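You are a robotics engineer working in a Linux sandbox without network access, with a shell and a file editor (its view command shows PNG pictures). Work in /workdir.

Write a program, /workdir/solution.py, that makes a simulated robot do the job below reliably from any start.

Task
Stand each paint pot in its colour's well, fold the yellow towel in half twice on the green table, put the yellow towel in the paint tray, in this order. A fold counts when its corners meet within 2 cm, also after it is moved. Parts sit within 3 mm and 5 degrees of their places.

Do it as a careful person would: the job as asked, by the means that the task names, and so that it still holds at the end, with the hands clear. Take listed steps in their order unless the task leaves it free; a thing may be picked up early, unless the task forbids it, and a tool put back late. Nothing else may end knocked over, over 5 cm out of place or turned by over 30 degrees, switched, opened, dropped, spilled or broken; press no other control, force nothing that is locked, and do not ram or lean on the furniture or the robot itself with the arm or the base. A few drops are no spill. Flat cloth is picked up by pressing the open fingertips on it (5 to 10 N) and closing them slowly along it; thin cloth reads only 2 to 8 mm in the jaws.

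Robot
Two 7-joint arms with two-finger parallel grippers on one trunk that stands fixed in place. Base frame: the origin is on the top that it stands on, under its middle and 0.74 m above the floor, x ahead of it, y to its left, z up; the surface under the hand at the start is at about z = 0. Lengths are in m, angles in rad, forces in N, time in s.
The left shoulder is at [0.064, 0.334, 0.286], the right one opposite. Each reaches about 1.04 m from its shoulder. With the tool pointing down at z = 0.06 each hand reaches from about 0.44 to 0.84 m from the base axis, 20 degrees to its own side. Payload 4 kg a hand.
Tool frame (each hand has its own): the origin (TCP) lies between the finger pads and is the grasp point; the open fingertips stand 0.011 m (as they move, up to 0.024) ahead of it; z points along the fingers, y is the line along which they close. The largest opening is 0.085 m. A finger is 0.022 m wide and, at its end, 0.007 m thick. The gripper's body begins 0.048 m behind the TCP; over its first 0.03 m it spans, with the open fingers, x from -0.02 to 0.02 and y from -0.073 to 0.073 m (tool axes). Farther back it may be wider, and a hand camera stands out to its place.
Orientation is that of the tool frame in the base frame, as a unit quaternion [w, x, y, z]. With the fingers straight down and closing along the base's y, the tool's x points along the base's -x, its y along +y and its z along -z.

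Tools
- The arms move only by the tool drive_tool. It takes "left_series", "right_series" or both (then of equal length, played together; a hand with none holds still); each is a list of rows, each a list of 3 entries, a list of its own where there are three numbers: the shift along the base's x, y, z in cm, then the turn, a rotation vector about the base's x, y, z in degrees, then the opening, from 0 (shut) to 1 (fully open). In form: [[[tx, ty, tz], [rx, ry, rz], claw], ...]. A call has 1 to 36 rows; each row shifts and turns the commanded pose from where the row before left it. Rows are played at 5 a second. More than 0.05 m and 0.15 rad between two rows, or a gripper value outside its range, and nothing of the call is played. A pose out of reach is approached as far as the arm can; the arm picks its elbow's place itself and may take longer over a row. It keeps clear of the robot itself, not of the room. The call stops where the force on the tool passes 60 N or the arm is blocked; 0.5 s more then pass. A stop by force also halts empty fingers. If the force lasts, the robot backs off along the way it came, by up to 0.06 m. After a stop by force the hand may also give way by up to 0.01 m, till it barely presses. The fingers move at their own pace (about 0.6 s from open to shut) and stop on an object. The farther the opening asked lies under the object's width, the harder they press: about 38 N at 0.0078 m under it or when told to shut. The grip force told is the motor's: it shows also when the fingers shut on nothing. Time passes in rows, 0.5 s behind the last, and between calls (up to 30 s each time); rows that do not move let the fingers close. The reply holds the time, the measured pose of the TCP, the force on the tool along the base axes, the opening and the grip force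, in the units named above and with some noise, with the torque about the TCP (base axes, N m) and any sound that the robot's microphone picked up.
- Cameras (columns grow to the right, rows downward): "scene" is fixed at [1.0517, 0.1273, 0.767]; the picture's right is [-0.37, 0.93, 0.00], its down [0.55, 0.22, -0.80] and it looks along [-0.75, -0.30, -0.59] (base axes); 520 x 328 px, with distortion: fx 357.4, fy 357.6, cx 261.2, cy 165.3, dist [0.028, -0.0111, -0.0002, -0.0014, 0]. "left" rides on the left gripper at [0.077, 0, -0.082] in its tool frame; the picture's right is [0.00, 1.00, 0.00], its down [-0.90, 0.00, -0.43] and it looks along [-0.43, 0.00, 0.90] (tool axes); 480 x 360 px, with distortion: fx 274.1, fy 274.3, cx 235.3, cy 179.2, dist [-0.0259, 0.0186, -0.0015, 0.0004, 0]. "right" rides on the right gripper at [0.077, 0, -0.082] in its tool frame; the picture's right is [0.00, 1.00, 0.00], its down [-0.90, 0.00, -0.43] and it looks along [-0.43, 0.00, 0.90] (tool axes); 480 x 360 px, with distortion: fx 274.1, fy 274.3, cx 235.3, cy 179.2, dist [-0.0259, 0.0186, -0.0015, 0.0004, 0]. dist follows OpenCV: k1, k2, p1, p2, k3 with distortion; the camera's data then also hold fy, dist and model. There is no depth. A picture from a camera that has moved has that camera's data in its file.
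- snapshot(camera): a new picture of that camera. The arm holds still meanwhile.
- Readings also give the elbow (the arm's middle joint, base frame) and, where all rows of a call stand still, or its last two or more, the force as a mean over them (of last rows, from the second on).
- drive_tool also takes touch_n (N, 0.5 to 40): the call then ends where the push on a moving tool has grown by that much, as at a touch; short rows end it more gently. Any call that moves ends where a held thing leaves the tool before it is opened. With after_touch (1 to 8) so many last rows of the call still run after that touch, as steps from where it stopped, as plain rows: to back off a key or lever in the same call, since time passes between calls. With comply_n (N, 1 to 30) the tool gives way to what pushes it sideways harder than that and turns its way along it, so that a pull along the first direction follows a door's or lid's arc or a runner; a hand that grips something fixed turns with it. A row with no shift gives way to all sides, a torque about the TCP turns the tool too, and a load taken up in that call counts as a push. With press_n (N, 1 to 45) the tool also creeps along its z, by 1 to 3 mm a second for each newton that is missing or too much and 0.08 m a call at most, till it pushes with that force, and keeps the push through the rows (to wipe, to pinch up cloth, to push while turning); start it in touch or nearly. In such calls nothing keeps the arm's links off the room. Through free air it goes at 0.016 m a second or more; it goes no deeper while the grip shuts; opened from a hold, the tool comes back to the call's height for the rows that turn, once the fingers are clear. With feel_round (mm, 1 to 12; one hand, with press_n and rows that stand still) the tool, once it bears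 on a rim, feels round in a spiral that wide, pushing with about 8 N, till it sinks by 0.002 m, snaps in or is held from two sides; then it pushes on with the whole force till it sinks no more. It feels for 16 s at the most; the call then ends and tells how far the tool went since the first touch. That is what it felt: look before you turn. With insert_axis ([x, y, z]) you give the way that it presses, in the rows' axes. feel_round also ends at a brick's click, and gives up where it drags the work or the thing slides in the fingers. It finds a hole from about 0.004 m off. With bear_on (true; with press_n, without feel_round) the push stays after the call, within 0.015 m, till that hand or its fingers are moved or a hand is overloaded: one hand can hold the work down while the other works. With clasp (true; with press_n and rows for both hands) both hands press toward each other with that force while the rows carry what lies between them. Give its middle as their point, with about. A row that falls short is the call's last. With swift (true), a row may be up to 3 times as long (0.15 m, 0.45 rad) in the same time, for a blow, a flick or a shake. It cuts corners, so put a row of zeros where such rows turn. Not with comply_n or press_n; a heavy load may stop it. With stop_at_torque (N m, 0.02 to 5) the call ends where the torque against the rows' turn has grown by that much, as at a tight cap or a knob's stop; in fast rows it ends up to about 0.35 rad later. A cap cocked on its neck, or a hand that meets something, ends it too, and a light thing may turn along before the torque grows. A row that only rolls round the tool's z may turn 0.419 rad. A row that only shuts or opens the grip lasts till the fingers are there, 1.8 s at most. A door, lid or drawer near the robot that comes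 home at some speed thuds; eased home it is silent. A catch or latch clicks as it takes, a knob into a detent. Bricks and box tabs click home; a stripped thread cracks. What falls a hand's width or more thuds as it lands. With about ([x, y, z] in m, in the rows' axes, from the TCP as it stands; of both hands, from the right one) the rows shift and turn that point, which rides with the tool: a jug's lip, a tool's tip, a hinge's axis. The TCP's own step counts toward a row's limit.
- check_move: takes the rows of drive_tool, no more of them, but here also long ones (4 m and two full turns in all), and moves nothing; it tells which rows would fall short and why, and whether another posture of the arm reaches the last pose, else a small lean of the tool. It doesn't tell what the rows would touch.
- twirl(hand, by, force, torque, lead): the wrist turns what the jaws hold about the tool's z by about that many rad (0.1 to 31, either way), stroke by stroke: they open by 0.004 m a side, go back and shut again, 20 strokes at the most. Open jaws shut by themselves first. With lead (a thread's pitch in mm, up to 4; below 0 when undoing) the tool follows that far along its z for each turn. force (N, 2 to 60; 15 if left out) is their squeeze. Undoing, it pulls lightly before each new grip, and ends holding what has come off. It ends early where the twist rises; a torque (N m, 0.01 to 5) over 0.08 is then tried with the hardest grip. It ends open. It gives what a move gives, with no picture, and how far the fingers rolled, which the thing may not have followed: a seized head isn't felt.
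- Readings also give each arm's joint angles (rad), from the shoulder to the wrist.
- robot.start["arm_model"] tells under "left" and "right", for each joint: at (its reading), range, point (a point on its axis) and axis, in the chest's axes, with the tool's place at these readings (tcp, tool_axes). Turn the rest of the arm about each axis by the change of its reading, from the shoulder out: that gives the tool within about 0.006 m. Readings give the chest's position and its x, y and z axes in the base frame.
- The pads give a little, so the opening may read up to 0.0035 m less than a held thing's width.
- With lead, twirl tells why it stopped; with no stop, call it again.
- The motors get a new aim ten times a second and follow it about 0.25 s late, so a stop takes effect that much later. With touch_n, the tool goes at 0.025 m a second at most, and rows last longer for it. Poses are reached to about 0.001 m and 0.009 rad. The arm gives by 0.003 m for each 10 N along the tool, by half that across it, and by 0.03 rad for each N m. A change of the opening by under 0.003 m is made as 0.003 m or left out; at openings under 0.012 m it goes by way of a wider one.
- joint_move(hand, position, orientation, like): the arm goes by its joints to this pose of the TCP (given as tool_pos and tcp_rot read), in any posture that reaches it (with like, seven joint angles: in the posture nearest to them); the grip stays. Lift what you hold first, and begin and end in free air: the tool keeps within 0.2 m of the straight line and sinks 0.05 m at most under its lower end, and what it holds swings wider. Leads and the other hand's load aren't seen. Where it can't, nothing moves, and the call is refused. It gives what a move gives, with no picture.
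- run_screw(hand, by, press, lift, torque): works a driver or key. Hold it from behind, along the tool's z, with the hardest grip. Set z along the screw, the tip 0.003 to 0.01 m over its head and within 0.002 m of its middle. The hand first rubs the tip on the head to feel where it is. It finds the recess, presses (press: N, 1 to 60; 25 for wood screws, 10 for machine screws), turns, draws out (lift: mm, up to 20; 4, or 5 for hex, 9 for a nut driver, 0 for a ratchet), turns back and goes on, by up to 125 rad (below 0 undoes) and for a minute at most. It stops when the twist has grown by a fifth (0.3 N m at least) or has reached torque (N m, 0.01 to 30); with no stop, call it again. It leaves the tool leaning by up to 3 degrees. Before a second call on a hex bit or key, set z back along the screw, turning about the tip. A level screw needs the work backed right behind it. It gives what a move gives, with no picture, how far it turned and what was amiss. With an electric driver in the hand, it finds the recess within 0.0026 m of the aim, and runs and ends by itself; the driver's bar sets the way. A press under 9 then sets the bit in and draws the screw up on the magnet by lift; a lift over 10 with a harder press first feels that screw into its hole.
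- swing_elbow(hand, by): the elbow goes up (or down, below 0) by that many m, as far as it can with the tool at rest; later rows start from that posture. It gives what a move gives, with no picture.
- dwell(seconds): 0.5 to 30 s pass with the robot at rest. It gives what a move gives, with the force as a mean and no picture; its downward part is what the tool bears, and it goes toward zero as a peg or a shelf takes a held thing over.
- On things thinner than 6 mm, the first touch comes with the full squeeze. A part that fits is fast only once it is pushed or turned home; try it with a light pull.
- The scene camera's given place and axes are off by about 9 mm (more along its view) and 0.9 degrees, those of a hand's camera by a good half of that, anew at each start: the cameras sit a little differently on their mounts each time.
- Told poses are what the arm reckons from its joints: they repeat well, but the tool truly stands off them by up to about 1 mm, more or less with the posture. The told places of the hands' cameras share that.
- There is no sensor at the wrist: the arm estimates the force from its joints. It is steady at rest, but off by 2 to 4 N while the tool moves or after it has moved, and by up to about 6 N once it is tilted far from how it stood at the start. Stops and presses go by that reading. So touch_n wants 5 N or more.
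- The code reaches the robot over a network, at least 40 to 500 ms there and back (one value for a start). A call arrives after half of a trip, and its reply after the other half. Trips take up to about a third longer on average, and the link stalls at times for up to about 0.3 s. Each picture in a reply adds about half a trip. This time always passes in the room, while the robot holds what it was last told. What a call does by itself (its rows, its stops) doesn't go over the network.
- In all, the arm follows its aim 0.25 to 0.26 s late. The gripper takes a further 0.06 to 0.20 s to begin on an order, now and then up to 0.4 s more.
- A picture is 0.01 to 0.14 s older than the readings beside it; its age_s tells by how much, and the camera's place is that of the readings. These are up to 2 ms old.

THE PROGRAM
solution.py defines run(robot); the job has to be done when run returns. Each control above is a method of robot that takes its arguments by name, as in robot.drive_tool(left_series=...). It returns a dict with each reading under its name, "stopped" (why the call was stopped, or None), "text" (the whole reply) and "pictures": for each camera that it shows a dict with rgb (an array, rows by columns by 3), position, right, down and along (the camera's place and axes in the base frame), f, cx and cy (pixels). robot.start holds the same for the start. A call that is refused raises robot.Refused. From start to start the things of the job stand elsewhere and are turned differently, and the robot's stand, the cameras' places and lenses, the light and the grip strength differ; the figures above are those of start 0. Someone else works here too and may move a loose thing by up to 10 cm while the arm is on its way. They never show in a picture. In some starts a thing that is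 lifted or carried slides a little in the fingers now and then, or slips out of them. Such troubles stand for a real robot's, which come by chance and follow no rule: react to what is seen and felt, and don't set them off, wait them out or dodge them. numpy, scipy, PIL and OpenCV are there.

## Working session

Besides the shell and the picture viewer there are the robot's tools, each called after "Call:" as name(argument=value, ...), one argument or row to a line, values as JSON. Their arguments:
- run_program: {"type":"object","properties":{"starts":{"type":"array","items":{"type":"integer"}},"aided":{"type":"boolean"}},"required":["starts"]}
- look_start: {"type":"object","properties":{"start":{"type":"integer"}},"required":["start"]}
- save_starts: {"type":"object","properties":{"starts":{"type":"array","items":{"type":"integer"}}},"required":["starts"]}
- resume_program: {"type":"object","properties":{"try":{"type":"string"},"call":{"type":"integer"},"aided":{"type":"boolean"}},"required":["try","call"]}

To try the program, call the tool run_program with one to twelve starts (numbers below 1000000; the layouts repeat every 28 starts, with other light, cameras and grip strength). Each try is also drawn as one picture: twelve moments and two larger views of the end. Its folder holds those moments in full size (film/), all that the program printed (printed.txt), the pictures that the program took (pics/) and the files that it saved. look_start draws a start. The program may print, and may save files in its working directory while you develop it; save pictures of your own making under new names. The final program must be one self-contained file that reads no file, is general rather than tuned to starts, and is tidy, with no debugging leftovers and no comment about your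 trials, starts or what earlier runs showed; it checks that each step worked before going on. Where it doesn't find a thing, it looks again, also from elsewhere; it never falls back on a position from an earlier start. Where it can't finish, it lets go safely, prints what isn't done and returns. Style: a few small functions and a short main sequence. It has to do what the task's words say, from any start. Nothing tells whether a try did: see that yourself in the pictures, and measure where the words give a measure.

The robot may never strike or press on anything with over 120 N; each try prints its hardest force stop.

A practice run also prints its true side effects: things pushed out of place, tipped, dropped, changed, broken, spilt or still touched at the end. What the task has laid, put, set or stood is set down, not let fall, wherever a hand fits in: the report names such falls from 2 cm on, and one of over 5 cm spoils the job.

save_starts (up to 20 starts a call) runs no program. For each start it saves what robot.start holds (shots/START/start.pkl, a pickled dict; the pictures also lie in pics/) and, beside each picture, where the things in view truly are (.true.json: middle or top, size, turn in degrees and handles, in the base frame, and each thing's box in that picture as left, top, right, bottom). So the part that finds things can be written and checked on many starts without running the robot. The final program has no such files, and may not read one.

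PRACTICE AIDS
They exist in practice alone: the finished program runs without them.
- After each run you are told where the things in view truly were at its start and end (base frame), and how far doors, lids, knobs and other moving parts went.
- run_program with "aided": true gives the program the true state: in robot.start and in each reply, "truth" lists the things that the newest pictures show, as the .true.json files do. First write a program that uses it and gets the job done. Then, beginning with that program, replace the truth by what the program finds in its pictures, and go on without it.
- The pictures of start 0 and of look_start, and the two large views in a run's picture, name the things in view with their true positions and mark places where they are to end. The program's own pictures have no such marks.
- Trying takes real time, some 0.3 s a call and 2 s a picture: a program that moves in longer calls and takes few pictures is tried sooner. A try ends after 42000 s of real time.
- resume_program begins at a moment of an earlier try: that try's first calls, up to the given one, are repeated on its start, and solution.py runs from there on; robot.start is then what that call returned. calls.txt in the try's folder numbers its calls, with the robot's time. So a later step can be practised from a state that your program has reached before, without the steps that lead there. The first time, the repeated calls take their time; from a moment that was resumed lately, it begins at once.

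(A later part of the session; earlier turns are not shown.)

```bash
cd /workdir; sed -n 315,383p dev/p1_motion.py; sed -n 1,56p dev/p2_vision.py
```

```text
                            changes[..., 3:].sum(-1) / 8.4).max(0).astype(int) + 1
        return {hand: np.vstack([self.line(a, b, n) for a, b, n in zip(chain, chain[1:], counts)])
                for hand, chain in chains.items()}

    def leaning(self, hand, tips, yaw, aside):
        """The fingertips at a place, the hand leaning aside (degrees, [x, y]) and along its arm as the joints need."""
        leans = aside + np.outer(sorted(range(-48, 61, 3), key=abs), -unit(tips[:2] - SHOULDER[hand][:2]))
        turns = Rotation.from_rotvec(np.c_[left_of(leans), np.zeros(len(leans))], degrees=True)
        axes = turns.as_matrix() @ tool_axes(pose_at(tips, 0, yaw))
        poses = with_tips_at(np.c_[np.tile(tips, (len(leans), 1)), tool_angles(axes, yaw)])
        return poses[np.argmax(np.minimum(posture(hand, poses)[2], 8))]

    def pair_room(self, paths):
        return min(self.room(h, path, other=paths.get(other_hand(h))).min() for h, path in paths.items())

    def move(self, hand, *stops, step=0.045, opening=None, **options):
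        return self.play(self.straight({hand: stops}, step), None if opening is None else {hand: opening}, **options)

    def grip(self, openings):
        return self.play(self.straight({hand: [self.pose(hand)] for hand in openings}), openings)

    def travel(self, hand, goal, opening=None, lowest=TRAVEL_Z):
        path = self.route(hand, goal, lowest)
        if path is None:
            return "no clear way"
        return self.play({hand: path}, None if opening is None else {hand: opening})

    def untwist(self, hand):
        """Brings the elbow back over the arm's foot when it has drifted aside."""
        if abs(self.reading[hand + "_joint angles"][2]) < 0.45 or self.tips(hand)[2] < 0.07:
            return
        pose, side = self.pose(hand), SIDE[hand]
        (elbow, wrist, _), bearing = posture(hand, pose), self.bearing(hand, pose)
        upper, fore = unit(elbow - SHOULDER[hand]), unit(wrist - elbow)
        like = [-side * np.radians(bearing), np.arcsin(upper[:2] @ direction(bearing)), 0, np.arccos(upper @ fore), 0,
                np.arccos(fore @ tool_axes(pose)[:, 2]), -side * np.radians(self.twist(hand, pose))]
        try:
            self.reading.update(self.robot.joint_move(hand=hand, position=self.reading[hand + "_tool_pos"],
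                                                      orientation=self.reading[hand + "_tcp_rot"],
                                                      like=[float(angle) for angle in like]))
        except self.robot.Refused:
            pass

    def go(self, hand, goal, opening=None, lowest=TRAVEL_Z):
        """Takes an empty hand to goal with the other one out of its way; returns why it did not get there."""
        self.rest(other_hand(hand))
        self.untwist(hand)
        stopped = self.travel(hand, goal, opening, lowest)
        if stopped:
            self.travel(hand, self.rest_pose(hand))
            self.untwist(hand)
            stopped = self.travel(hand, goal, opening, lowest)
        return stopped

    def rest_pose(self, hand):
        """Out of the other arm's way, to its own side."""
        side = SIDE[hand]
        poses = np.array([pose_at(SHOULDER[hand][:2] + reach * direction(side * swing), 0.28, side * swing + 180)
                          for swing in (65, 50, 35, 20, 5) for reach in (0.33, 0.27)])
        return poses[np.argmax(self.room(hand, poses, other=False) > 0.004)]

    def rest(self, hand):
        if distance(self.pose(hand)[:3], self.rest_pose(hand)[:3]) > 0.05:
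            self.travel(hand, self.rest_pose(hand))
            self.untwist(hand)


def other_hand(hand):
    return HANDS[1 - HANDS.index(hand)]


# ---------------------------------------------------------------- pictures

# A colour is [log red/green, log green/blue, log brightness], balanced so that the table has TABLE_COLOUR.
TABLE_COLOUR, WOOD_COLOUR = np.array([-0.31, 0.10, 0.0]), np.array([0.11, 0.30, 0.6])
CLOTH_YELLOW, CLOTH_WHITE = np.array([0.08, 0.72, 0.4]), np.array([0.0, 0.03, 0.5])
UP = np.array([0.0, 0.0, 1.0])


def raised(xy, z):
    xy = np.asarray(xy, float)
    return np.concatenate([xy, np.broadcast_to(z, xy.shape[:-1])[..., None]], -1)


def colour_gap(a, b):
    return np.sqrt((a - b) ** 2 @ np.float32([1, 1, 0.09]))


def is_green(colours):
    return distance(colours[..., :2], TABLE_COLOUR[:2]) < 0.13


def is_yellow(colours):
    return (colours[..., 0] > -0.11) & (colours[..., 1] > 0.4)


def largest_patch(mask):
    labels, _ = ndimage.label(mask)
    return ndimage.binary_fill_holes(labels == 1 + np.argmax(np.bincount(labels.ravel(), minlength=2)[1:]))


def crossing(eye_a, a, eye_b, b):
    """By how much two lines of sight miss each other, and the point between them."""
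    rays = unit(np.array([a - eye_a, b - eye_b]))
    lengths = np.linalg.lstsq(np.c_[rays[0], -rays[1]], eye_b - eye_a, rcond=1e-2)[0]
    ends = np.array([eye_a, eye_b]) + lengths[:, None] * rays
    return distance(*ends), ends.mean(0)


class Picture:
    """A picture with its camera; mount corrects the camera's told place (m) and axes (rad), in its own axes."""

    def __init__(self, data, mount=np.zeros(6), hidden=(), balance=(0, 0, 5)):
        self.data, self.rgb = data, data["rgb"].astype(np.float32)
        self.focal, self.centre = np.array([data["f"], data["fy"]]), np.array([data["cx"], data["cy"]])
        self.remount(mount)
        light = np.log(cv2.GaussianBlur(self.rgb, (0, 0), 0.6) + 8)
        colours = np.stack([light[..., 0] - light[..., 1], light[..., 1] - light[..., 2], light.max(-1)], -1)
        green = (colours[..., 0] < -0.15) & (colours[..., 1] - colours[..., 0] > 0.2) & (colours[..., 2] > 3.9)
        self.balance = np.median(colours[green], 0) - TABLE_COLOUR if green.mean() > 0.05 else np.array(balance)
        self.colours = (colours - self.balance).astype(np.float32)
        self.clear = np.ones(self.rgb.shape[:2], np.float32)
        self.hide(hidden)

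    def remount(self, mount):
```

```bash
cd /workdir; cat dev/p4_towel.py; cat dev/p5_main.py
```

```text
# ---------------------------------------------------------------- the towel: seeing and moving it

# Places on the bench are [u, v]: u runs outward from the table's front edge and v along it, to the robot's left.
# A hand leans outward about that edge and splays, away from the other hand, along it.

SIZES = np.array([[0.395, 0.295], [0.295, 0.1975], [0.1975, 0.1475]])
CELL, BENCH_DEPTH, LAYER = 0.002, 0.375, 0.001
OVERHANG, GRIP_DEPTH, LEAN, SPLAY = 0.022, 0.02, 27, 10
PRESS_OPENING, PRESS_FORCE = 0.15, 7


class Mishap(Exception):
    """A step with the towel has gone wrong and may be tried anew."""


def towel_in(picture, points):
    """For a grid of points: which show the towel, which its white stripes, and which are in view."""
    colours, seen = picture.look_at(points)
    yellow = ndimage.binary_opening(is_yellow(colours) & seen)
    bright = seen & (colours[..., 0] > -0.14) & (colours[..., 2] > -0.25)
    towel = yellow | (bright & ndimage.maximum_filter(yellow, 19))
    return np.array([towel, towel & (colours[..., 1] < 0.3), seen])


class Outline:
    """The towel from above, as the bench's places that it covers."""

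    def __init__(self, grid, towel, white):
        covered = largest_patch(towel)
        self.points, self.white = grid[covered], white[covered]
        self.share = len(self.points) * CELL ** 2 / SIZES[0].prod()

    def farthest(self, way):
        return self.points[np.argmax(self.points @ way)]

    def pin(self, way, inset=0.027):
        """A place for a fingertip just inside the farthest point."""
        point = self.farthest(way)
        return point + inset * unit(self.points[distance(self.points, point) < 0.05].mean(0) - point)

    def is_corner(self, point):
        """False where the outline is too blunt for a corner that lies flat."""
        return np.sum(distance(self.points, point) < 0.02) * CELL ** 2 < 0.37 * np.pi * 0.02 ** 2

    def box(self, yaw=0):
        """The smallest rectangle round the towel, its x axis near yaw."""
        turn = cv2.minAreaRect(np.float32(self.points))[2]
        frame = Rectangle([0, 0], yaw + (turn - yaw + 45) % 90 - 45, [0, 0])
        low, high = frame.local(self.points).min(0), frame.local(self.points).max(0)
        return Rectangle(frame.world((low + high) / 2), wrap(frame.yaw), (high - low + CELL) / 2)

    def end(self, box):
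        """The left and the right corner at the end of a box."""
        return np.array([self.farthest([1, SIDE[hand]] @ box.axes) for hand in HANDS])

    def overhang(self, v):
        return self.points[np.abs(self.points[:, 1] - v) < 0.008, 0].max(initial=-1) + CELL / 2

    def has_clean_hem(self, box):
        """True if the end of the box is a short side of the towel with nothing of it tucked away."""
        corners = self.end(box)
        hem = Rectangle(corners.mean(0), heading(corners[0] - corners[1]) - 90, [0, 0]).local(self.points)[:, 0]
        plain = self.white[hem > -0.027].mean() < 0.015 and 2 * box.half[0] > SIZES[0, 0] - 0.008
        whole = plain or self.white[hem > -0.007].mean() > 0.5
        return (whole and all(map(self.is_corner, corners)) and hem.max() < 0.012
                and abs(distance(*corners) - SIZES[0, 1] + 0.003) < 0.011)

    def is_folded(self, folds, slack=0.016):
        """True if the towel fills a rectangle of the size that so many folds leave."""
        size = np.sort(2 * self.box().half)[::-1]
        return np.abs(size - SIZES[folds]).max() < slack and self.share * 2 ** folds > 0.92


class Bench:
    """The stretch of the table's front edge where both hands work on the towel."""

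    def __init__(self, arms, eyes):
        self.arms, self.eyes = arms, eyes
        self.edge = Rectangle(arms.table.world([TABLE_HALF[0], 0]), arms.table.yaw, [0, 0])
        self.edge.middle = self.edge.world([0, -self.edge.middle[1] / self.edge.axes[1, 1]])
        self.edge.middle = self.edge.world([0, self.beside_tray(0.19)])
        rim = raised(eyes.tray.corners(), TRAY_TOP / 2)
        arms.things["tray"] = balls_along(rim, np.roll(rim, 1, 0), 18, 0.012).reshape(-1, 4)
        self.towel_v = self.edge.local(arms.things.pop("towel")).mean(0)[1]
        self.hems, self.cameras = 0, dict(SIDE)

    def beside_tray(self, radius):
        """The v nearest to 0 that is this far from the tray."""
        side, sides = np.sign(self.arms.table.local(self.eyes.tray.middle)[1]), self.edge.local(self.eyes.tray.corners())
        return side * min((side * sides[:, 1]).min() - radius, 0)

    def poses(self, hand, tips, leans, splays, opening=0.0):
        """Poses with the fingertips' middle at [u, v, z] that close across the table's edge."""
        tips, yaw = np.asarray(tips, float), self.edge.yaw - 90 * self.cameras[hand]
        leans, tilts = np.broadcast_arrays(np.atleast_1d(leans), -splays * SIDE[hand] * self.cameras[hand])
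        turns = Rotation.from_rotvec(leans[:, None] * raised(self.edge.axes[1], 0), degrees=True).as_matrix()
        angles = tool_angles(turns @ tool_axes(np.outer(tilts, [0, 0, 0, 0, 1, 0]) + [0, 0, 0, yaw, 0, 0]), yaw)
        places = np.broadcast_to(raised(self.edge.world(tips[..., :2]), tips[..., 2]), angles.shape)
        return with_tips_at(np.c_[places, angles], opening)

    def spare_wrists(self, u, v):
        """Has the cameras outside the hands, but for the one whose last joint would be near its end at [u, v]."""
        self.cameras = dict(SIDE)
        twists = {hand: abs(self.arms.twist(hand, self.poses(hand, [u, v + SIDE[hand] * 0.08, 0], 0, 0)[0]))
                  for hand in HANDS}
        if max(twists.values()) > 135:
            self.cameras[max(twists, key=twists.get)] *= -1

    def stances(self, tips, lean, splay=SPLAY, opening=0.0):
        """For the left and right fingertips' places, the nearest lean and splay that the arms have room for."""
        changes, choices = np.mgrid[-60:61:5, -15:41:5].reshape(2, -1).T, []
        for hand, place in zip(HANDS, tips):
            poses = self.poses(hand, place, *(changes + [lean, splay]).T, opening)
            lack = np.maximum(0.004 - self.arms.room(hand, poses, opening, other=False), 0)
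            costs = np.sum(changes ** 2, 1) + 1e6 * lack
            best = np.argsort(costs)[:90]
            choices.append((costs[best], arm_balls(hand, poses[best], opening), changes[best] + [lean, splay]))
        costs, balls, stances = zip(*choices)
        costs = costs[0][:, None] + costs[1] + 2e5 * np.maximum(0.012 - ball_gap(balls[0][:, None], balls[1]), 0)
        return np.array([stance[k] for stance, k in zip(stances, np.unravel_index(np.argmin(costs), costs.shape))])

    def pair(self, tips, lean, splay=SPLAY, opening=0.0):
        return {hand: self.poses(hand, place, *stance, opening)[0]
                for hand, place, stance in zip(HANDS, tips, self.stances(tips, lean, splay, opening))}

    def tips(self, hand):
        return np.r_[self.edge.local(self.arms.tips(hand)), self.arms.tips(hand)[2]]

    def go(self, goals, opening):
        """Takes both empty hands to their goals, together if there is room for that."""
        arms = self.arms
        paths = {hand: arms.route(hand, goal, 0.12) for hand, goal in goals.items()}
        if all(path is not None for path in paths.values()):
            count = max(map(len, paths.values()))
            paths = {hand: path[np.minimum(np.arange(count), len(path) - 1)] for hand, path in paths.items()}
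            if arms.pair_room(paths) > 0 and not arms.play(paths, dict.fromkeys(HANDS, opening)):
                return
        for attempt in range(3):
            for hand in HANDS * (attempt == 2):
                arms.rest(hand)
            if not any([arms.travel(hand, goal, opening, 0.12) for hand, goal in goals.items()]):
                return
        raise Mishap("the hands found no way to the towel")

    def move(self, stops, step=0.04, **options):
        """Moves both hands along straight lines."""
        paths = self.arms.straight(stops, step)
        stopped = "no room for the hands" if self.arms.pair_room(paths) < -0.012 else self.arms.play(paths, **options)
        if stopped:
            raise Mishap(stopped)

    def abreast(self, u, v, z):
        """Places for the fingertips either side of this one, as far apart as they are."""
        half = distance(*[self.tips(hand)[:2] for hand in HANDS]) / 2
        return [[u, v + SIDE[hand] * half, z] for hand in HANDS]

    def lead(self, *stops, step=0.04):
        """Leads the hands abreast through stops of [u, v, z, lean]."""
        pairs = [self.pair(self.abreast(*stop[:3]), stop[3]) for stop in stops]
        self.move({hand: [pair[hand] for pair in pairs] for hand in HANDS}, step)

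    def views(self, grid, z=0.002, hidden=()):
        views = [self.eyes.picture(hand) for hand in HANDS]
        for picture in views:
            picture.hide(hidden)
        return [towel_in(picture, raised(self.edge.world(grid), z)) for picture in views]

    def grid(self, v):
        return plan_grid(Rectangle([0, 0], 0, [0.3, 0.37]), CELL) + [-0.18, v]

    def look_down(self, v):
        """Takes the hands over the bench so that each camera looks in from its side."""
        self.cameras = dict(SIDE)
        goals = self.pair([[-0.11, v + SIDE[hand] * 0.155, 0.28] for hand in HANDS], 10, 0, 1.0)
        for hand, goal in goals.items():
            goal[3] += np.clip(self.arms.twist(hand, goal), -140, 140) - self.arms.twist(hand, goal)
        self.go(goals, 1.0)
        for hand in HANDS:
            self.arms.untwist(hand)

    def survey(self):
        """The towel's outline, each half from the hand camera on its side."""
        tray = [np.vstack([raised(self.eyes.tray.corners(), z) for z in (0, TRAY_FLOOR + POT_HEIGHT)])]
        for _ in range(3):
            v, grid = self.towel_v, self.grid(self.towel_v)
            self.look_down(v)
            left, right = self.views(grid, hidden=tray)
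            outline = Outline(grid, *np.where(left[2] & ((grid[..., 1] > v) | ~right[2]), left, right)[:2])
            if outline.share < 0.08:
                self.eyes.note_towel(self.eyes.picture("scene"))
                seen = self.edge.local(self.arms.things.pop("towel"))
            else:
                seen = outline.points
            if len(seen):
                self.towel_v = (seen[:, 1].min() + seen[:, 1].max()) / 2
            if outline.share >= 0.08 and abs(self.towel_v - v) < 0.085:
                return outline
        raise GiveUp("the towel was not found on the table")

    def stroke_poses(self, hand, stroke, other):
        """The ways for a hand to lead its fingertips through rows of [u, v, turn], leaning off the other and the trunk."""
        arms, apart = self.arms, (stroke - other)[:, :2] @ self.edge.axes
        tips = raised(self.edge.world(stroke[:, :2]), 0.005 + finger_length(PRESS_OPENING) - TIP)
        asides = sum(unit(away) * np.clip(rate * (0.21 - np.linalg.norm(away, axis=1, keepdims=True)), 0, 20)
                     for away, rate in ((apart, 130), (tips[:, :2], 200)))
        ways = [np.array([arms.unwound(hand, arms.leaning(hand, place, yaw + turn, aside))
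                          for place, turn, aside in zip(tips, stroke[:, 2], asides)]) for yaw in range(0, 360, 30)]
        return [poses for poses in ways if np.abs(np.diff(poses[:, 3])).max() < 90
                and arms.room(hand, poses, PRESS_OPENING, other=False).min() > 0]

    def slide(self, strokes):
        """Presses the left and the right fingertips on the towel and draws them along; False if they have no room."""
        arms, strokes = self.arms, np.array(strokes, float)
        counts = np.abs(np.diff(strokes, axis=1) / [0.09, 0.09, 15]).max((0, 2)).astype(int) + 1
        strokes = np.array([np.vstack([stroke[:1], *map(arms.line, stroke, stroke[1:], counts)]) for stroke in strokes])
        ways = map(self.stroke_poses, HANDS, strokes, strokes[::-1])
        pairs = [(arms.room(HANDS[0], left, PRESS_OPENING, other=right).min(), dict(zip(HANDS, (left, right))))
                 for left, right in product(*ways)]
        if all(room < -0.006 for room, _ in pairs):
            return False
        _, paths = min(pairs, key=lambda pair: -300 * min(pair[0], 0.01) + sum(
            abs(path[0, 3] - arms.pose(hand)[3]) / 90 for hand, path in pair[1].items()))
        self.go({hand: at_height(path[0], 0.11) for hand, path in paths.items()}, PRESS_OPENING)
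        self.move({hand: path[:1] for hand, path in paths.items()}, 0.025)
        arms.play({hand: np.array([arms.pose(hand)] * 3) for hand in HANDS}, press_n=PRESS_FORCE)
        rows = arms.straight({hand: path[1:] + (arms.pose(hand) - path[0]) * [0, 0, 1, 0, 0, 0]
                              for hand, path in paths.items()}, 0.025)
        for _ in range(3):
            if not arms.play(rows, press_n=PRESS_FORCE):
                break
            rows = arms.straight({hand: [at_height(path[-1], arms.pose(hand)[2])] for hand, path in paths.items()}, 0.025)
        self.lift_off(0)
        self.towel_v = strokes[:, -1, 1].mean()
        return True

    def lift_off(self, way):
        """Raises the hands from the towel, slanting outward (way 1) or inward (-1)."""
        steps = np.c_[np.outer([0.022, 0.04, 0.04], way * self.edge.axes[0]), [0.004, 0.025, 0.08], np.zeros((3, 3))]
        stops = {hand: self.arms.pose(hand) + steps for hand in HANDS}
        for first in range(3):
            if not self.arms.play(self.arms.straight({hand: stops[hand][first:] for hand in HANDS}, 0.025)):
                break

    def shift(self, box, places):
        """Slides the towel as a whole, from its box through places of [u, v, yaw] for that box."""
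        places, (length, width) = np.array([box.place(), *places]), box.half - [0.05, 0.02]
        ahead, aside = min(length, 0.078), min(width, 0.078)
        for pins in ([[length - 0.025, width], [length - 0.025, -width]], [[0, width], [0, -width]],
                     [[-ahead, aside], [ahead, -aside]], [[ahead, aside], [-ahead, -aside]]):
            strokes = np.array([[np.r_[Rectangle(place[:2], place[2], box.half).world(pin), place[2] - box.yaw]
                                 for place in places] for pin in pins])
            strokes = strokes[np.argsort(-strokes[:, 0, 1])]
            abreast = np.abs(heading(strokes[0] - strokes[1]) - 90).max() < 62
            if abreast and strokes[..., 0].max() < -0.018 and self.slide(strokes):
                self.hems += places[-1, 2] - box.yaw
                return
        raise Mishap("the hands have no room to slide the towel")

    def scoop_rows(self, hand, v, overhang, layers, lean, splay):
        """Poses and openings that take the outer finger down past the hem, in under it and up, and then shut."""
        outward, droop = direction(-lean), 0.003 * (overhang / 0.022) ** 2
        top = layers * LAYER + 0.004 + 0.011 * abs(np.sin(np.radians(splay)))
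        low = max(-droop - 0.018 * outward[0], top + 0.003 + FULL_GAP * outward[1])
        under = max(overhang - 0.004 + (low + droop) * np.tan(np.radians(lean)), 0.005)
        rows = [(overhang + 0.01, 0.05, 1), (overhang + 0.01, low, 1), (under, low, 1), (0.005, top, 1)]
        rows += [(0.005, top, opening) for opening in np.linspace(1, 0, 10)[1:]]
        middles = [(np.array([u, z]) - opening * FULL_GAP / 2 * outward, opening) for u, z, opening in rows]
        return np.array([self.arms.unwound(hand, self.poses(hand, [u, v, z], lean, splay, opening)[0])
                         for (u, z), opening in middles])

    def scoop(self, outline, inset, layers, bound_for=(-0.25, 0)):
        """Grips the side of the towel that hangs over the table's edge, this far in from its corners."""
        self.spare_wrists(*bound_for)
        places = outline.end(outline.box())[:, 1] + [-inset, inset]
        stances = self.stances([[OVERHANG - 0.025, v, 0.06] for v in places], LEAN, SPLAY, 1.0)
        rows = {hand: self.scoop_rows(hand, v, outline.overhang(v), layers, *stance)
                for hand, v, stance in zip(HANDS, places, stances)}
        self.go({hand: poses[0] for hand, poses in rows.items()}, 1.0)
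        self.move({hand: poses[1:2] for hand, poses in rows.items()}, 0.025)
        self.move({hand: poses[2:4] for hand, poses in rows.items()}, 0.007)
        openings = np.r_[np.linspace(1, 0, 10)[1:], 0, 0, 0]
        self.arms.play({hand: np.vstack([poses[3:], poses[-1], poses[-1]]) for hand, poses in rows.items()},
                       dict.fromkeys(HANDS, openings))
        self.check_grip()

    def holding(self):
        return [self.arms.opening[hand] == 0 and 0.0008 < self.arms.gap(hand) < 0.016 for hand in HANDS]

    def check_grip(self):
        if not all(self.holding()):
            raise Mishap("the towel is not in both hands")

    def release(self, way):
        """Lets go so that the gripped hem falls outward (way 1) or inward (-1)."""
        self.arms.play({hand: np.array([lifted(self.arms.pose(hand), 0.002)] * 2) for hand in HANDS},
                       dict.fromkeys(HANDS, 0.3))
        self.lift_off(way)

    def put_down(self):
        """Lays whatever the hands still hold on the bench."""
        if any(self.holding()) and min(self.tips(hand)[2] for hand in HANDS) > 0.02:
            for stop in [(-0.16, 0, max(self.tips(HANDS[0])[2], 0.25), 0), (-0.25, 0, 0.025, 0)] * 2:
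                with suppress(Mishap):
                    self.lead(stop)
            self.towel_v = 0
        self.release(0)

    def corners_ahead(self, way):
        """The corners that lie on the table ahead of the hands, and whether they lie flat."""
        grid, corners, flat = self.grid(0), [], True
        for hand, (towel, white, _) in zip(HANDS, self.views(grid)):
            outline = Outline(grid, towel & (way * (grid[..., 0] - self.tips(hand)[0]) > 0.015), white)
            if outline.share < 0.003:
                raise Mishap("the towel's lower half is not where it should be")
            corners.append(outline.farthest([way, SIDE[hand]]) + np.array([way, SIDE[hand]]) * CELL)
            flat &= outline.is_corner(corners[-1] - np.array([way, SIDE[hand]]) * CELL)
        return np.array(corners), flat

    def lay_on(self, corners, way, layers):
        """Brings the held corners onto these and lets go."""
        hem = Rectangle(corners.mean(0), heading(corners[0] - corners[1]) - 90, [0, 0])
        tips = [[*hem.world(place[:2]), place[2]] for place in self.abreast(-way * GRIP_DEPTH, 0, 0.009 + layers * LAYER)]
        self.move({hand: [pose] for hand, pose in self.pair(tips, max(way * LEAN, -4)).items()}, 0.015)
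        self.check_grip()
        self.release(way)


# ---------------------------------------------------------------- the towel: spreading, folding and putting away

def pull_apart(bench, outline, way):
    """Draws two opposite ends of the towel as far apart as its diagonal is long."""
    corners = np.array([[-way * 0.125, 0.178], [way * 0.125, -0.178]])
    goals = corners + [-0.165, bench.beside_tray(0.255)]
    for scatter in np.arange(12) * 5:
        pins = [outline.pin(direction(heading(corner) + bench.arms.random.normal(0, scatter))) for corner in corners]
        if bench.slide(raised(np.stack([pins, goals], 1), 0)):
            return


def draw_over_edge(bench, outline):
    """Pushes the towel by its rear corners till it hangs from the table's edge, and draws it back up."""
    ahead = max(np.ptp(outline.points[:, 0]) - 0.33, 0)
    for scatter in np.arange(12) * 5:
        pins = np.array([outline.pin(direction(135 * SIDE[hand] + bench.arms.random.normal(0, scatter))) for hand in HANDS])
        pins += ahead * unit(outline.points.mean(0) - pins)
        sides = bench.beside_tray(0.255) + np.clip(distance(*pins) / 2 + 0.008, 0.08, 0.182) * np.array([1, -1])
        if bench.slide([[[*pin, 0], [-0.024, v, 0], [-0.29, v, 0]] for pin, v in zip(pins, sides)]):
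            return


def short_ends(outline):
    """The boxes that end at the towel's short sides, a clean and then a whiter hem first."""
    box = max((outline.box(yaw) for yaw in (0, 90)), key=lambda box: box.half[0])
    return sorted((box, outline.box(box.yaw + 180)), key=lambda end: (
        not outline.has_clean_hem(end), -outline.white[end.local(outline.points)[:, 0] > end.half[0] - 0.012].mean()))


def spread(bench, outline):
    """Spreads the towel till it lies open; gives its outline."""
    for passes in range(7):
        if outline.share > 0.85 and (passes > 2 or outline.share > 0.92 and outline.has_clean_hem(short_ends(outline)[0])):
            return outline
        pull_apart(bench, outline, (-1) ** passes)
        draw_over_edge(bench, bench.survey())
        outline = bench.survey()
    raise Mishap("the towel does not spread")


def bring_to_edge(bench, outline, yaw, overhang=OVERHANG, beyond=0.0):
    """Slides the towel's side that faces yaw just over the table's edge, at first beyond that; gives the outline."""
    for _ in range(6):
        box = outline.box(yaw)
        corners = outline.end(box)
        if not beyond and abs(corners[:, 1].mean()) < 0.02 and all(
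                abs(outline.overhang(v) - overhang) < 0.005 for v in corners[:, 1] + [-0.025, 0.025]):
            return outline
        if abs(box.yaw) < 20:
            front = np.array([[outline.overhang(v), v] for v in corners[:, 1] + [-0.025, 0.025]])
            box = Rectangle(box.middle, heading(front[0] - front[1]) - 90, box.half)
            length, places = box.local(front)[0, 0], []
        else:
            length, radius = box.half[0], np.linalg.norm(box.half)
            spot = [-min(radius, BENCH_DEPTH - radius), bench.beside_tray(radius + 0.01)]
            places = [[*spot, box.yaw - np.clip(box.yaw, -103, 103) * part] for part in np.linspace(0, 1, 8)]
        yaw = places[-1][2] if places else 0
        if abs(yaw) < 1:
            places += [[overhang + more - length, 0, 0] for more in ([beyond, 0] if beyond else [0])]
            beyond = 0
        bench.shift(box, places)
        outline = bench.survey()
    raise Mishap("the towel does not come to the table's edge")


def first_fold(bench, outline):
    """Takes the towel by a short side, lets it hang, draws it back onto the table and folds it forward."""
    outline = spread(bench, outline)
    for yaw, beyond in ((short_ends(outline)[0].yaw, 0.07), (0, 0.14), (180, 0.07), (0, 0.14)):
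        outline = bring_to_edge(bench, outline, yaw, beyond=beyond)
        if outline.has_clean_hem(outline.box()):
            break
    else:
        raise Mishap("neither short side of the towel lies flat")
    bench.scoop(outline, 0.03, 1)
    free = SIZES[0, 0] - GRIP_DEPTH
    bench.lead((0, 0, 0.05, LEAN / 2))
    for _ in range(3):
        bench.lead((-0.03, 0, 0.7 * free, 0), (0, 0, free + 0.01, 0), (0.035, 0, free, 0), (0.035, 0, free - 0.06, 0))
        bench.lead((-0.12, 0, 0.26, 0), (-0.29, 0, 0.19, 10), (-0.27, 0, 0.145, 10), (-0.19, 0, 0.13, 10),
                   (-0.125, 0, 0.085, 10))
        corners, flat = bench.corners_ahead(1)
        if flat:
            break
    bench.hems = 0
    bench.lay_on(corners, 1, 1)


def second_fold(bench, outline):
    """Turns the towel so that its hems lie to the left, and folds the side at the table's edge backward."""
    bench.scoop(bring_to_edge(bench, outline, bench.hems - 90), 0.015, 2)
    bench.lead((0.01, 0, 0.04, LEAN), (0.03, 0, 0.11, 10), (-0.03, 0, 0.115, 0), (-0.095, 0, 0.08, 0), step=0.025)
    bench.lay_on(bench.corners_ahead(-1)[0], -1, 2)


def into_tray(bench, outline):
    """Turns the hems to the table's edge, carries the towel by them and lays it along the tray."""
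    (u, v), free = bench.edge.local(bench.eyes.tray.world([0, 0.02])), SIZES[2, 0] - GRIP_DEPTH
    bench.scoop(bring_to_edge(bench, outline, bench.hems, OVERHANG + 0.004), 0.015, 4, (u - 0.1, v))
    end = u + SIZES[2, 0] / 2 - GRIP_DEPTH
    bench.lead((0, 0, 0.05, LEAN / 2), (-0.04, 0, 0.15, 0),
               *np.linspace((-0.08, 0, 0.25, 0), (end - free - 0.02, v, 0.25, 0), 5), step=0.03)
    bench.check_grip()
    bench.lead((end - free - 0.02, v, free + 0.03, 0), (end - free + 0.04, v, free - 0.02, 0),
               (end - 0.05, v, 0.07, 15), (end, v, 0.018, LEAN), step=0.025)
    bench.release(1)


def towel_in_tray(eyes):
    """The towel's outline in the tray's axes, or None where the tray holds no towel."""
    picture = eyes.look(eyes.tray.world([0, -0.01]), 0.36)
    if picture is None:
        raise GiveUp("the towel could not be checked in the tray")
    eyes.follow_tray(picture)
    picture.hide([eyes.well(number).hull(0.004) for number in range(len(WELLS))])
    grid = plan_grid(Rectangle([0, 0], 0, [0.25, 0.16]), CELL) + [0, 0.075]
    colours, seen = picture.look_at(raised(eyes.tray.world(grid), 0.012))
    yellow = ndimage.binary_opening(is_yellow(colours) & (colours[..., 1] > 0.53) & seen, iterations=2)
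    outline = Outline(grid, ndimage.binary_closing(yellow, iterations=5), yellow)
    return outline if outline.share > 0.1 and eyes.tray.depth(eyes.tray.world(outline.points.mean(0))) > 0.05 else None


def put_towel_away(arms, eyes):
    """Does whichever step the towel's outline calls for, till it lies folded in the tray."""
    bench = Bench(arms, eyes)
    for _ in range(8):
        try:
            outline = bench.survey()
            step = into_tray if outline.is_folded(2) else second_fold if outline.is_folded(1) else first_fold
            step(bench, outline)
        except Mishap:
            bench.put_down()
            continue
        outline = towel_in_tray(eyes) if step is into_tray else None
        if outline is not None:
            if 2 * outline.box().half.max() > SIZES[2, 0] + 0.025:
                raise GiveUp("the towel lies in the tray, but no longer neatly folded")
            return
    raise GiveUp("the towel is not folded twice and laid in the tray")


def run(robot):
    arms = Arms(robot)
    eyes = Eyes(arms)
    left_to_do = "the pots and the towel"
    try:
        eyes.survey()
        fill_wells(arms, eyes)
        left_to_do = "the towel"
        put_towel_away(arms, eyes)
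    except (GiveUp, robot.Refused) as reason:
        print(f"Not done: {left_to_do}; {reason}.")
    for hand in HANDS if arms.table else ():
        arms.rest(hand)
```

```bash
cd /workdir; cat dev/devlog.py dev/exp12.py dev/hooks_pots.py dev/hooks_towel.py; cat dev/viz.py
```

```text
# ---------------------------------------------------------------- DEV ONLY
import os, time, pickle, re, traceback
np.set_printoptions(precision=4,suppress=True,linewidth=200)
_T0=time.time()
try: START=int(re.search(r'start(\d+)',os.getcwd()).group(1))
except Exception: START=-1
def log(*a):
    with open('log.txt','a') as f: print(*a,file=f)
class Spy:
    """logs every call and keeps pictures with the truth"""
    def __init__(s,robot):
        s._r=robot; s.start=robot.start; s.Refused=robot.Refused; s.truth=robot.start.get('truth'); s.n=0; s.last=dict(robot.start); s.tag=''
    def __getattr__(s,name):
        def call(**kw):
            rep=getattr(s._r,name)(**kw); s.n+=1
            if rep.get('truth'): s.truth=rep['truth']
            s.last.update({k:v for k,v in rep.items() if k not in('pictures','truth')})
            if name=='snapshot':
                p=rep['pictures'][kw['camera']]
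                pickle.dump(dict(pic={k:v for k,v in p.items() if k!='rgb'},png=cv2.imencode('.png',p['rgb'][:,:,::-1])[1],truth=rep.get('truth'),reading={k:v for k,v in s.last.items() if k not in ('pictures','truth','arm_model')},camera=kw['camera'],tag=s.tag),open('s%03d_%s.pkl'%(s.n,kw['camera']),'wb'))
                log('[%d] snap'%s.n,kw['camera'],s.tag)
            elif name=='drive_tool':
                for h in HANDS:
                    if h+'_series' in kw:
                        log('[%d] t=%.1f r=%.0f'%(s.n,rep['clock'],time.time()-_T0),h[0].upper(),len(kw[h+'_series']),{k:v for k,v in kw.items() if 'series' not in k} or '',rep[h+'_tool_pos'],'F',rep[h+'_force'],'gap',rep[h+'_finger_gap'],'q',np.round(rep[h+'_joint angles'],1).tolist(),(rep['stopped'] or '')[:110],[str(v)[:120] for k,v in rep.items() if 'reach' in k or 'sound' in k or 'micro' in k] or '')
            return rep
        return call
    def thing(s,name):
        t=[t for t in s.truth if t['name']==name and 'centre' in t]
        return t[0] if t else None
    def show(s,label=''):
        t=s.thing('yellow towel')
        if t is None: log('TOWEL not in view'); return None
        c=np.array(t['own_corners'])
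        log('TOWEL',label,c.tolist(),'open',t['lies_open'],'top',t['top_z'],'sides',np.round([np.linalg.norm(c[i]-c[(i+1)%4]) for i in range(4)],3),'diag',np.round([np.linalg.norm(c[0]-c[2]),np.linalg.norm(c[1]-c[3])],3),{k:v for k,v in t.items() if k not in('name','own_corners','lies_open','top_z','box','corners')})
        return c
def true_world(arms,truth):
    tr=[t for t in truth if t['name']=='paint tray' and 'centre' in t][0]
    tray=Rectangle(tr['centre'][:2],tr['yaw']-90,[0.175,0.136])
    arms.table=Rectangle(tray.world([-0.135,-0.31]),tray.yaw,[0.34,0.59])
    for t in truth:
        if 'pot' in t['name']: arms.things[t['name']]=balls_along(t['centre'][:2]+[0.012],t['centre'][:2]+[0.033],2,0.02)
    return tray
SIM_CAP,REAL_CAP=900,6600
OVERHANG=[0.018,0.022,0.027][START//28%3]
bring_to_edge.__defaults__=(OVERHANG,0.0)

NAMES='black green teal blue purple pink red orange yellow'.split()
SPY=None
def tpot(k):
    t=SPY.thing(NAMES[k]+' paint pot') if SPY.truth else None
    return None if t is None else np.r_[t['centre'],t['tilt']]
def hook(owner,name,after=None,before=None):
    f=owner[name] if isinstance(owner,dict) else getattr(owner,name)
    def g(*a,**k):
        if before: before(*a,**k)
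        r=f(*a,**k)
        if after: after(r,*a,**k)
        return r
    owner.__setitem__(name,g) if isinstance(owner,dict) else setattr(owner,name,g)
def _cal(r,e):
    log('CAL tray',e.tray.place(),'table',e.arms.table.place(),'front',e.tray.local(e.arms.table.world([0.34,0])),'mounts',e.mounts['left'],e.mounts['right'],'\n',e.palette.round(2).tolist())
    pickle.dump(dict(mounts=e.mounts,palette=e.palette,tray=e.tray.place(),table=e.arms.table.place()),open('cal.pkl','wb'))
hook(Eyes,'calibrate',_cal)
hook(Eyes,'confirm',lambda r,e,k,p:log('CONFIRM',NAMES[k],r,e.pots[k].middle,e.pots[k].axis,'true',tpot(k)),lambda e,k,p:None)
hook(Eyes,'inspect',lambda r,e,k,xy:log('INSPECT',NAMES[k],xy,None if r is None else (r.middle,r.axis),'true',tpot(k)))
hook(Eyes,'search',None,lambda e,k,near=None:log('SEARCH',NAMES[k],near))
hook(Eyes,'note_pots',lambda r,e,p:log('NOTED',[(NAMES[k],None if tpot(k) is None else round(1000*distance(tpot(k)[:2],e.pots[k].middle[:2]),1)) for k in r]))
hook(Eyes,'follow_tray',lambda r,e,p:log('TRAY',r,e.tray.place()))
hook(Eyes,'check_seated',lambda r,e,ks,p:log('SEATED',list(ks),r,sorted(e.seated)))
hook(globals(),'plan_move',lambda r,a,e,k:log('PLAN',NAMES[k],r and (round(r.cost,1),r.hand,r.take.round(3),r.put.round(3),r.target.axis)))
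def _held(r,view,held,pose):
    log('HELD',held.middle,held.axis,'->',r.middle-held.middle,r.axis-held.axis); pickle.dump(dict(held=(held.middle,held.axis),pose=pose),open('held%03d.pkl'%SPY.n,'wb'))
hook(globals(),'measure_held',_held)
hook(globals(),'lower_pot',lambda r,a,h,goal,height:log('LOWER',r,goal,a.pose(h)-goal))
hook(globals(),'move_pot',lambda r,a,e,k:log('MOVED',NAMES[k],r,tpot(k),'t=%.0f'%a.reading['clock']))
_fit=fit_pot
def fit_pot(*a,**k):
    r=_fit(*a,**k)
    if len(a)>5: log('  seat score %.2f'%r[0],r[1].middle)
    return r
_fe=fit_edges
def fit_edges(model,guess,spread,reaches):
    r=_fe(model,guess,spread,reaches)
    if len(guess)==15 or (len(guess)==3): log('  edges',len(guess),r[0][:3],'share %.2f'%r[1],r[2])
    return r

BENCH=None
def tc():
    t=SPY.thing('yellow towel') if SPY.truth else None
    if t is None or 'own_corners' not in t: return None
    c=np.array(t['own_corners']); return np.c_[BENCH.edge.local(c),c[:,2]]
def tshow(label):
    c=tc()
    if c is None: log('T',label,'none'); return
    d=lambda i,j:int(round(1000*distance(c[i],c[j])))
    log('T',label,'t=%.0f'%SPY.last['clock'],(1000*c).round().astype(int).tolist(),'01 32:',d(0,1),d(3,2),'03 12:',d(0,3),d(1,2),'diag',d(0,2),d(1,3),'top',SPY.thing('yellow towel')['top_z'])
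def peek(label,cams=('scene',)):
    if not SPY.start.get('truth'): return
    old=SPY.tag; SPY.tag=label
    for c in cams: SPY.snapshot(camera=c)
    SPY.tag=old; tshow(label)
def _init(r,b,a,e):
    global BENCH
    BENCH=b; log('BENCH',b.edge.place(),'towel_v',b.towel_v); pickle.dump(dict(edge=b.edge.place(),mounts=e.mounts,tray=e.tray.place()),open('bench.pkl','wb'))
hook(Bench,'__init__',_init)
def _tag(name):
    def f(*a,**k): SPY.tag=name; log('>>',name,[x for x in a if isinstance(x,(int,float))],k or '')
    return f
for _n in ('pull_apart','draw_over_edge','bring_to_edge','first_fold','second_fold','into_tray','towel_in_tray'): hook(globals(),_n,None,_tag(_n))
def _survey(o,b):
    box=o.box(); tshow('survey '+SPY.tag)
    log('OUTLINE share %.2f'%o.share,'box',box.place().round(3),(2*box.half).round(3),'folded',o.is_folded(1),o.is_folded(2),'hems %.0f'%b.hems,'over',[round(float(o.overhang(v)),3) for v in o.end(box)[:,1]+[-.025,.025]],'clean',[(int(e.yaw),bool(o.has_clean_hem(e))) for e in short_ends(o)] if o.share>.7 else '')
hook(Bench,'survey',_survey)
hook(Bench,'slide',lambda r,b,s:log('SLIDE',r,np.array(s)[:,[0,-1]].round(3).tolist()))
def _scoop(b,*a,**k): SPY.tag='scoop'
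hook(Bench,'scoop',lambda r,b,o,i,l,*x:(log("SCOOPED",b.cameras,[(b.tips(h).round(3).tolist(),b.arms.gap(h)) for h in HANDS]),peek('scooped',HANDS)),_scoop)
hook(Bench,'corners_ahead',lambda r,b,w:(log('AHEAD',r[0].round(3).tolist(),r[1],'tips',[b.tips(h).round(3).tolist() for h in HANDS]),tshow('ahead'),peek('ahead')),lambda b,w:setattr(SPY,'tag','ahead'))
hook(Bench,'release',None,lambda b,w:(log('RELEASE',w,[(b.tips(h).round(3).tolist(),b.arms.gap(h)) for h in HANDS]),peek('release',HANDS+('scene',))))
def _lead(r,b,*stops,**k):
    if abs(stops[-1][0]-0.035)<1e-9 or stops[-1][2]>0.26: peek('hang')
hook(Bench,'lead',_lead)
hook(Bench,'put_down',None,lambda b:log('PUT DOWN',traceback.format_exc()[-500:]))
hook(globals(),'towel_in_tray',lambda o,e:(log('IN TRAY',o and (round(o.share,2),o.box().place().round(3),(2*o.box().half).round(3))),tshow('tray')))
class TimeUp(BaseException): pass
CAP=[1e9]
def _cap(*a,**k):
    if SPY.last['clock']>CAP[0] or time.time()-_T0>REAL_CAP: raise TimeUp()
hook(Bench,'survey',None,_cap); hook(globals(),'move_pot',None,_cap)
_run=run
def run(robot):
    global SPY
    SPY=Spy(robot); CAP[0]=SPY.last['clock']+SIM_CAP
    try: _run(SPY)
    except TimeUp: print('time up'); log('TIMEUP')
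    except Exception: log(traceback.format_exc()); print(traceback.format_exc()[-400:])
    if BENCH and tc() is not None: c=tc(); print('t=%.0f'%SPY.last['clock'],'spread %.0f'%(1000*max(distance(a,b) for a in c for b in c)))
import numpy as np, cv2, json, pickle
def load(path):
    p=json.load(open(path.replace('.png','.json'))); p={k:(np.array(v) if isinstance(v,list) else v) for k,v in p.items()}
    p['rgb']=cv2.imread(path)[:,:,::-1].copy(); return p
def proj(p,X):
    X=np.asarray(X,float).reshape(-1,3)
    R=np.array([p['right'],p['down'],p['along']]); c=(X-p['position'])@R.T
    K=np.array([[p['f'],0,p['cx']],[0,p['fy'],p['cy']],[0,0,1]])
    return cv2.projectPoints(c,np.zeros(3),np.zeros(3),K,p['dist'])[0].reshape(-1,2)
def ray(p,uv):
    K=np.array([[p['f'],0,p['cx']],[0,p['fy'],p['cy']],[0,0,1]])
    n=cv2.undistortPoints(np.array(uv,float).reshape(-1,1,2),K,p['dist']).reshape(-1,2)
    return np.c_[n,np.ones(len(n))]@np.array([p['right'],p['down'],p['along']])
def tri(obs):
    A=np.zeros((3,3));b=np.zeros(3)
    for p,uv in obs:
        d=ray(p,uv)[0];d/=np.linalg.norm(d);M=np.eye(3)-np.outer(d,d);A+=M;b+=M@p['position']
    return np.linalg.solve(A,b)
def grid(ims,n):
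    h=max(i.shape[0] for i in ims);w=max(i.shape[1] for i in ims)
    ims=[cv2.copyMakeBorder(i,0,h-i.shape[0],0,w-i.shape[1],0) for i in ims]
    while len(ims)%n: ims.append(np.zeros_like(ims[0]))
    return np.vstack([np.hstack(ims[i:i+n]) for i in range(0,len(ims),n)])
import glob,re
def snaps(d):
    out=[]
    for f in sorted(glob.glob(d+'/s[0-9]*.pkl')):
        s=pickle.load(open(f,'rb')); s['pic']['rgb']=cv2.imdecode(s['png'],1)[:,:,::-1].copy(); s['file']=f; out.append(s)
    return out
def towel(s):
    t=[t for t in (s['truth'] or []) if t['name']=='yellow towel']
    return t[0] if t else None
def marked(s,zoom=None,size=(384,288),mark=True):
    im=s['pic']['rgb'][:,:,::-1].copy(); t=towel(s)
    o=np.zeros(2);k=1.0
    if zoom and t is not None:
        c=proj(s['pic'],t['centre'])[0]; d=np.linalg.norm(np.array(t['centre'])-s['pic']['position']); w=zoom*s['pic']['f']/d
        k=size[0]/w; o=c-np.array(size)/2/k
    else: k=size[0]/im.shape[1]
    im=cv2.warpAffine(im,np.array([[k,0,-o[0]*k],[0,k,-o[1]*k]]),size,flags=cv2.INTER_CUBIC)
    if t is not None and mark:
        for i,uv in enumerate(proj(s['pic'],t['own_corners'])):
            if np.abs(uv).max()<5000: cv2.putText(im,str(i),tuple(np.int32((uv-o)*k+[-4,4])),0,0.45,(0,0,255),1)
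    cv2.putText(im,re.search(r'start(\d+)',s['file']).group(1)+' '+s['file'].split('/')[-1][1:4]+' '+s['tag'],(3,14),0,0.5,(255,255,255),1)
    return im
def ortho(pic,c,half=0.25,res=0.001,z=0.0):
    """top view, robot at the bottom (up=+x, left=+y)"""
    n=int(2*half/res); g=(np.arange(n)-n/2+0.5)*res
    X=np.stack([c[0]-g[:,None]+0*g[None],c[1]-g[None]+0*g[:,None],np.full((n,n),z)],-1)
    uv=proj(pic,X).reshape(n,n,2).astype(np.float32)
    return cv2.remap(pic['rgb'][:,:,::-1],uv[...,0],uv[...,1],cv2.INTER_CUBIC)
def omark(s,half=0.25,res=0.0013,c=None):
    t=towel(s); c=np.array(t['centre'][:2] if c is None else c); im=ortho(s['pic'],c,half,res).copy(); n=im.shape[0]
    for i,q in enumerate(t['own_corners']):
        p=(int(n/2-(q[1]-c[1])/res),int(n/2-(q[0]-c[0])/res)); cv2.circle(im,p,2,(0,0,255),-1); cv2.putText(im,str(i),(p[0]+3,p[1]-3),0,0.45,(0,0,255),1)
    cv2.putText(im,re.search(r'start(\d+)',s['file']).group(1)+' '+s['file'].split('/')[-1][1:4]+' '+s['tag'],(3,14),0,0.5,(255,255,255),1)
    return im
def pair_ortho(a,b,c=None,half=0.27,res=0.0017):
    """stitched top view of a two-camera survey"""
    mid=(np.array(a['reading']['left_tool_pos'])+np.array(a['reading']['right_tool_pos']))/2
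    c=np.array([0.33,mid[1]]) if c is None else c
    A,B=ortho(a['pic'],c,half,res),ortho(b['pic'],c,half,res); n=A.shape[0]
    im=np.hstack([A[:,:n//2],B[:,n//2:]]).copy(); t=towel(b) or towel(a)
    if t:
        for i,q in enumerate(t['own_corners']):
            p=(int(n/2-(q[1]-c[1])/res),int(n/2-(q[0]-c[0])/res)); cv2.circle(im,p,2,(0,0,255),-1); cv2.putText(im,str(i),(p[0]+3,p[1]-3),0,0.45,(0,0,255),1)
    cv2.putText(im,re.search(r'start(\d+)',a['file']).group(1)+' '+a['file'].split('/')[-1][1:4]+' '+a['tag'],(3,14),0,0.5,(255,255,255),1)
    return im
def surveys(d,tags):
    S=snaps(d); return [(a,b) for a,b in zip(S,S[1:]) if a['tag']==b['tag'] and a['tag'] in tags and a['camera']=='left' and b['camera']=='right']
```

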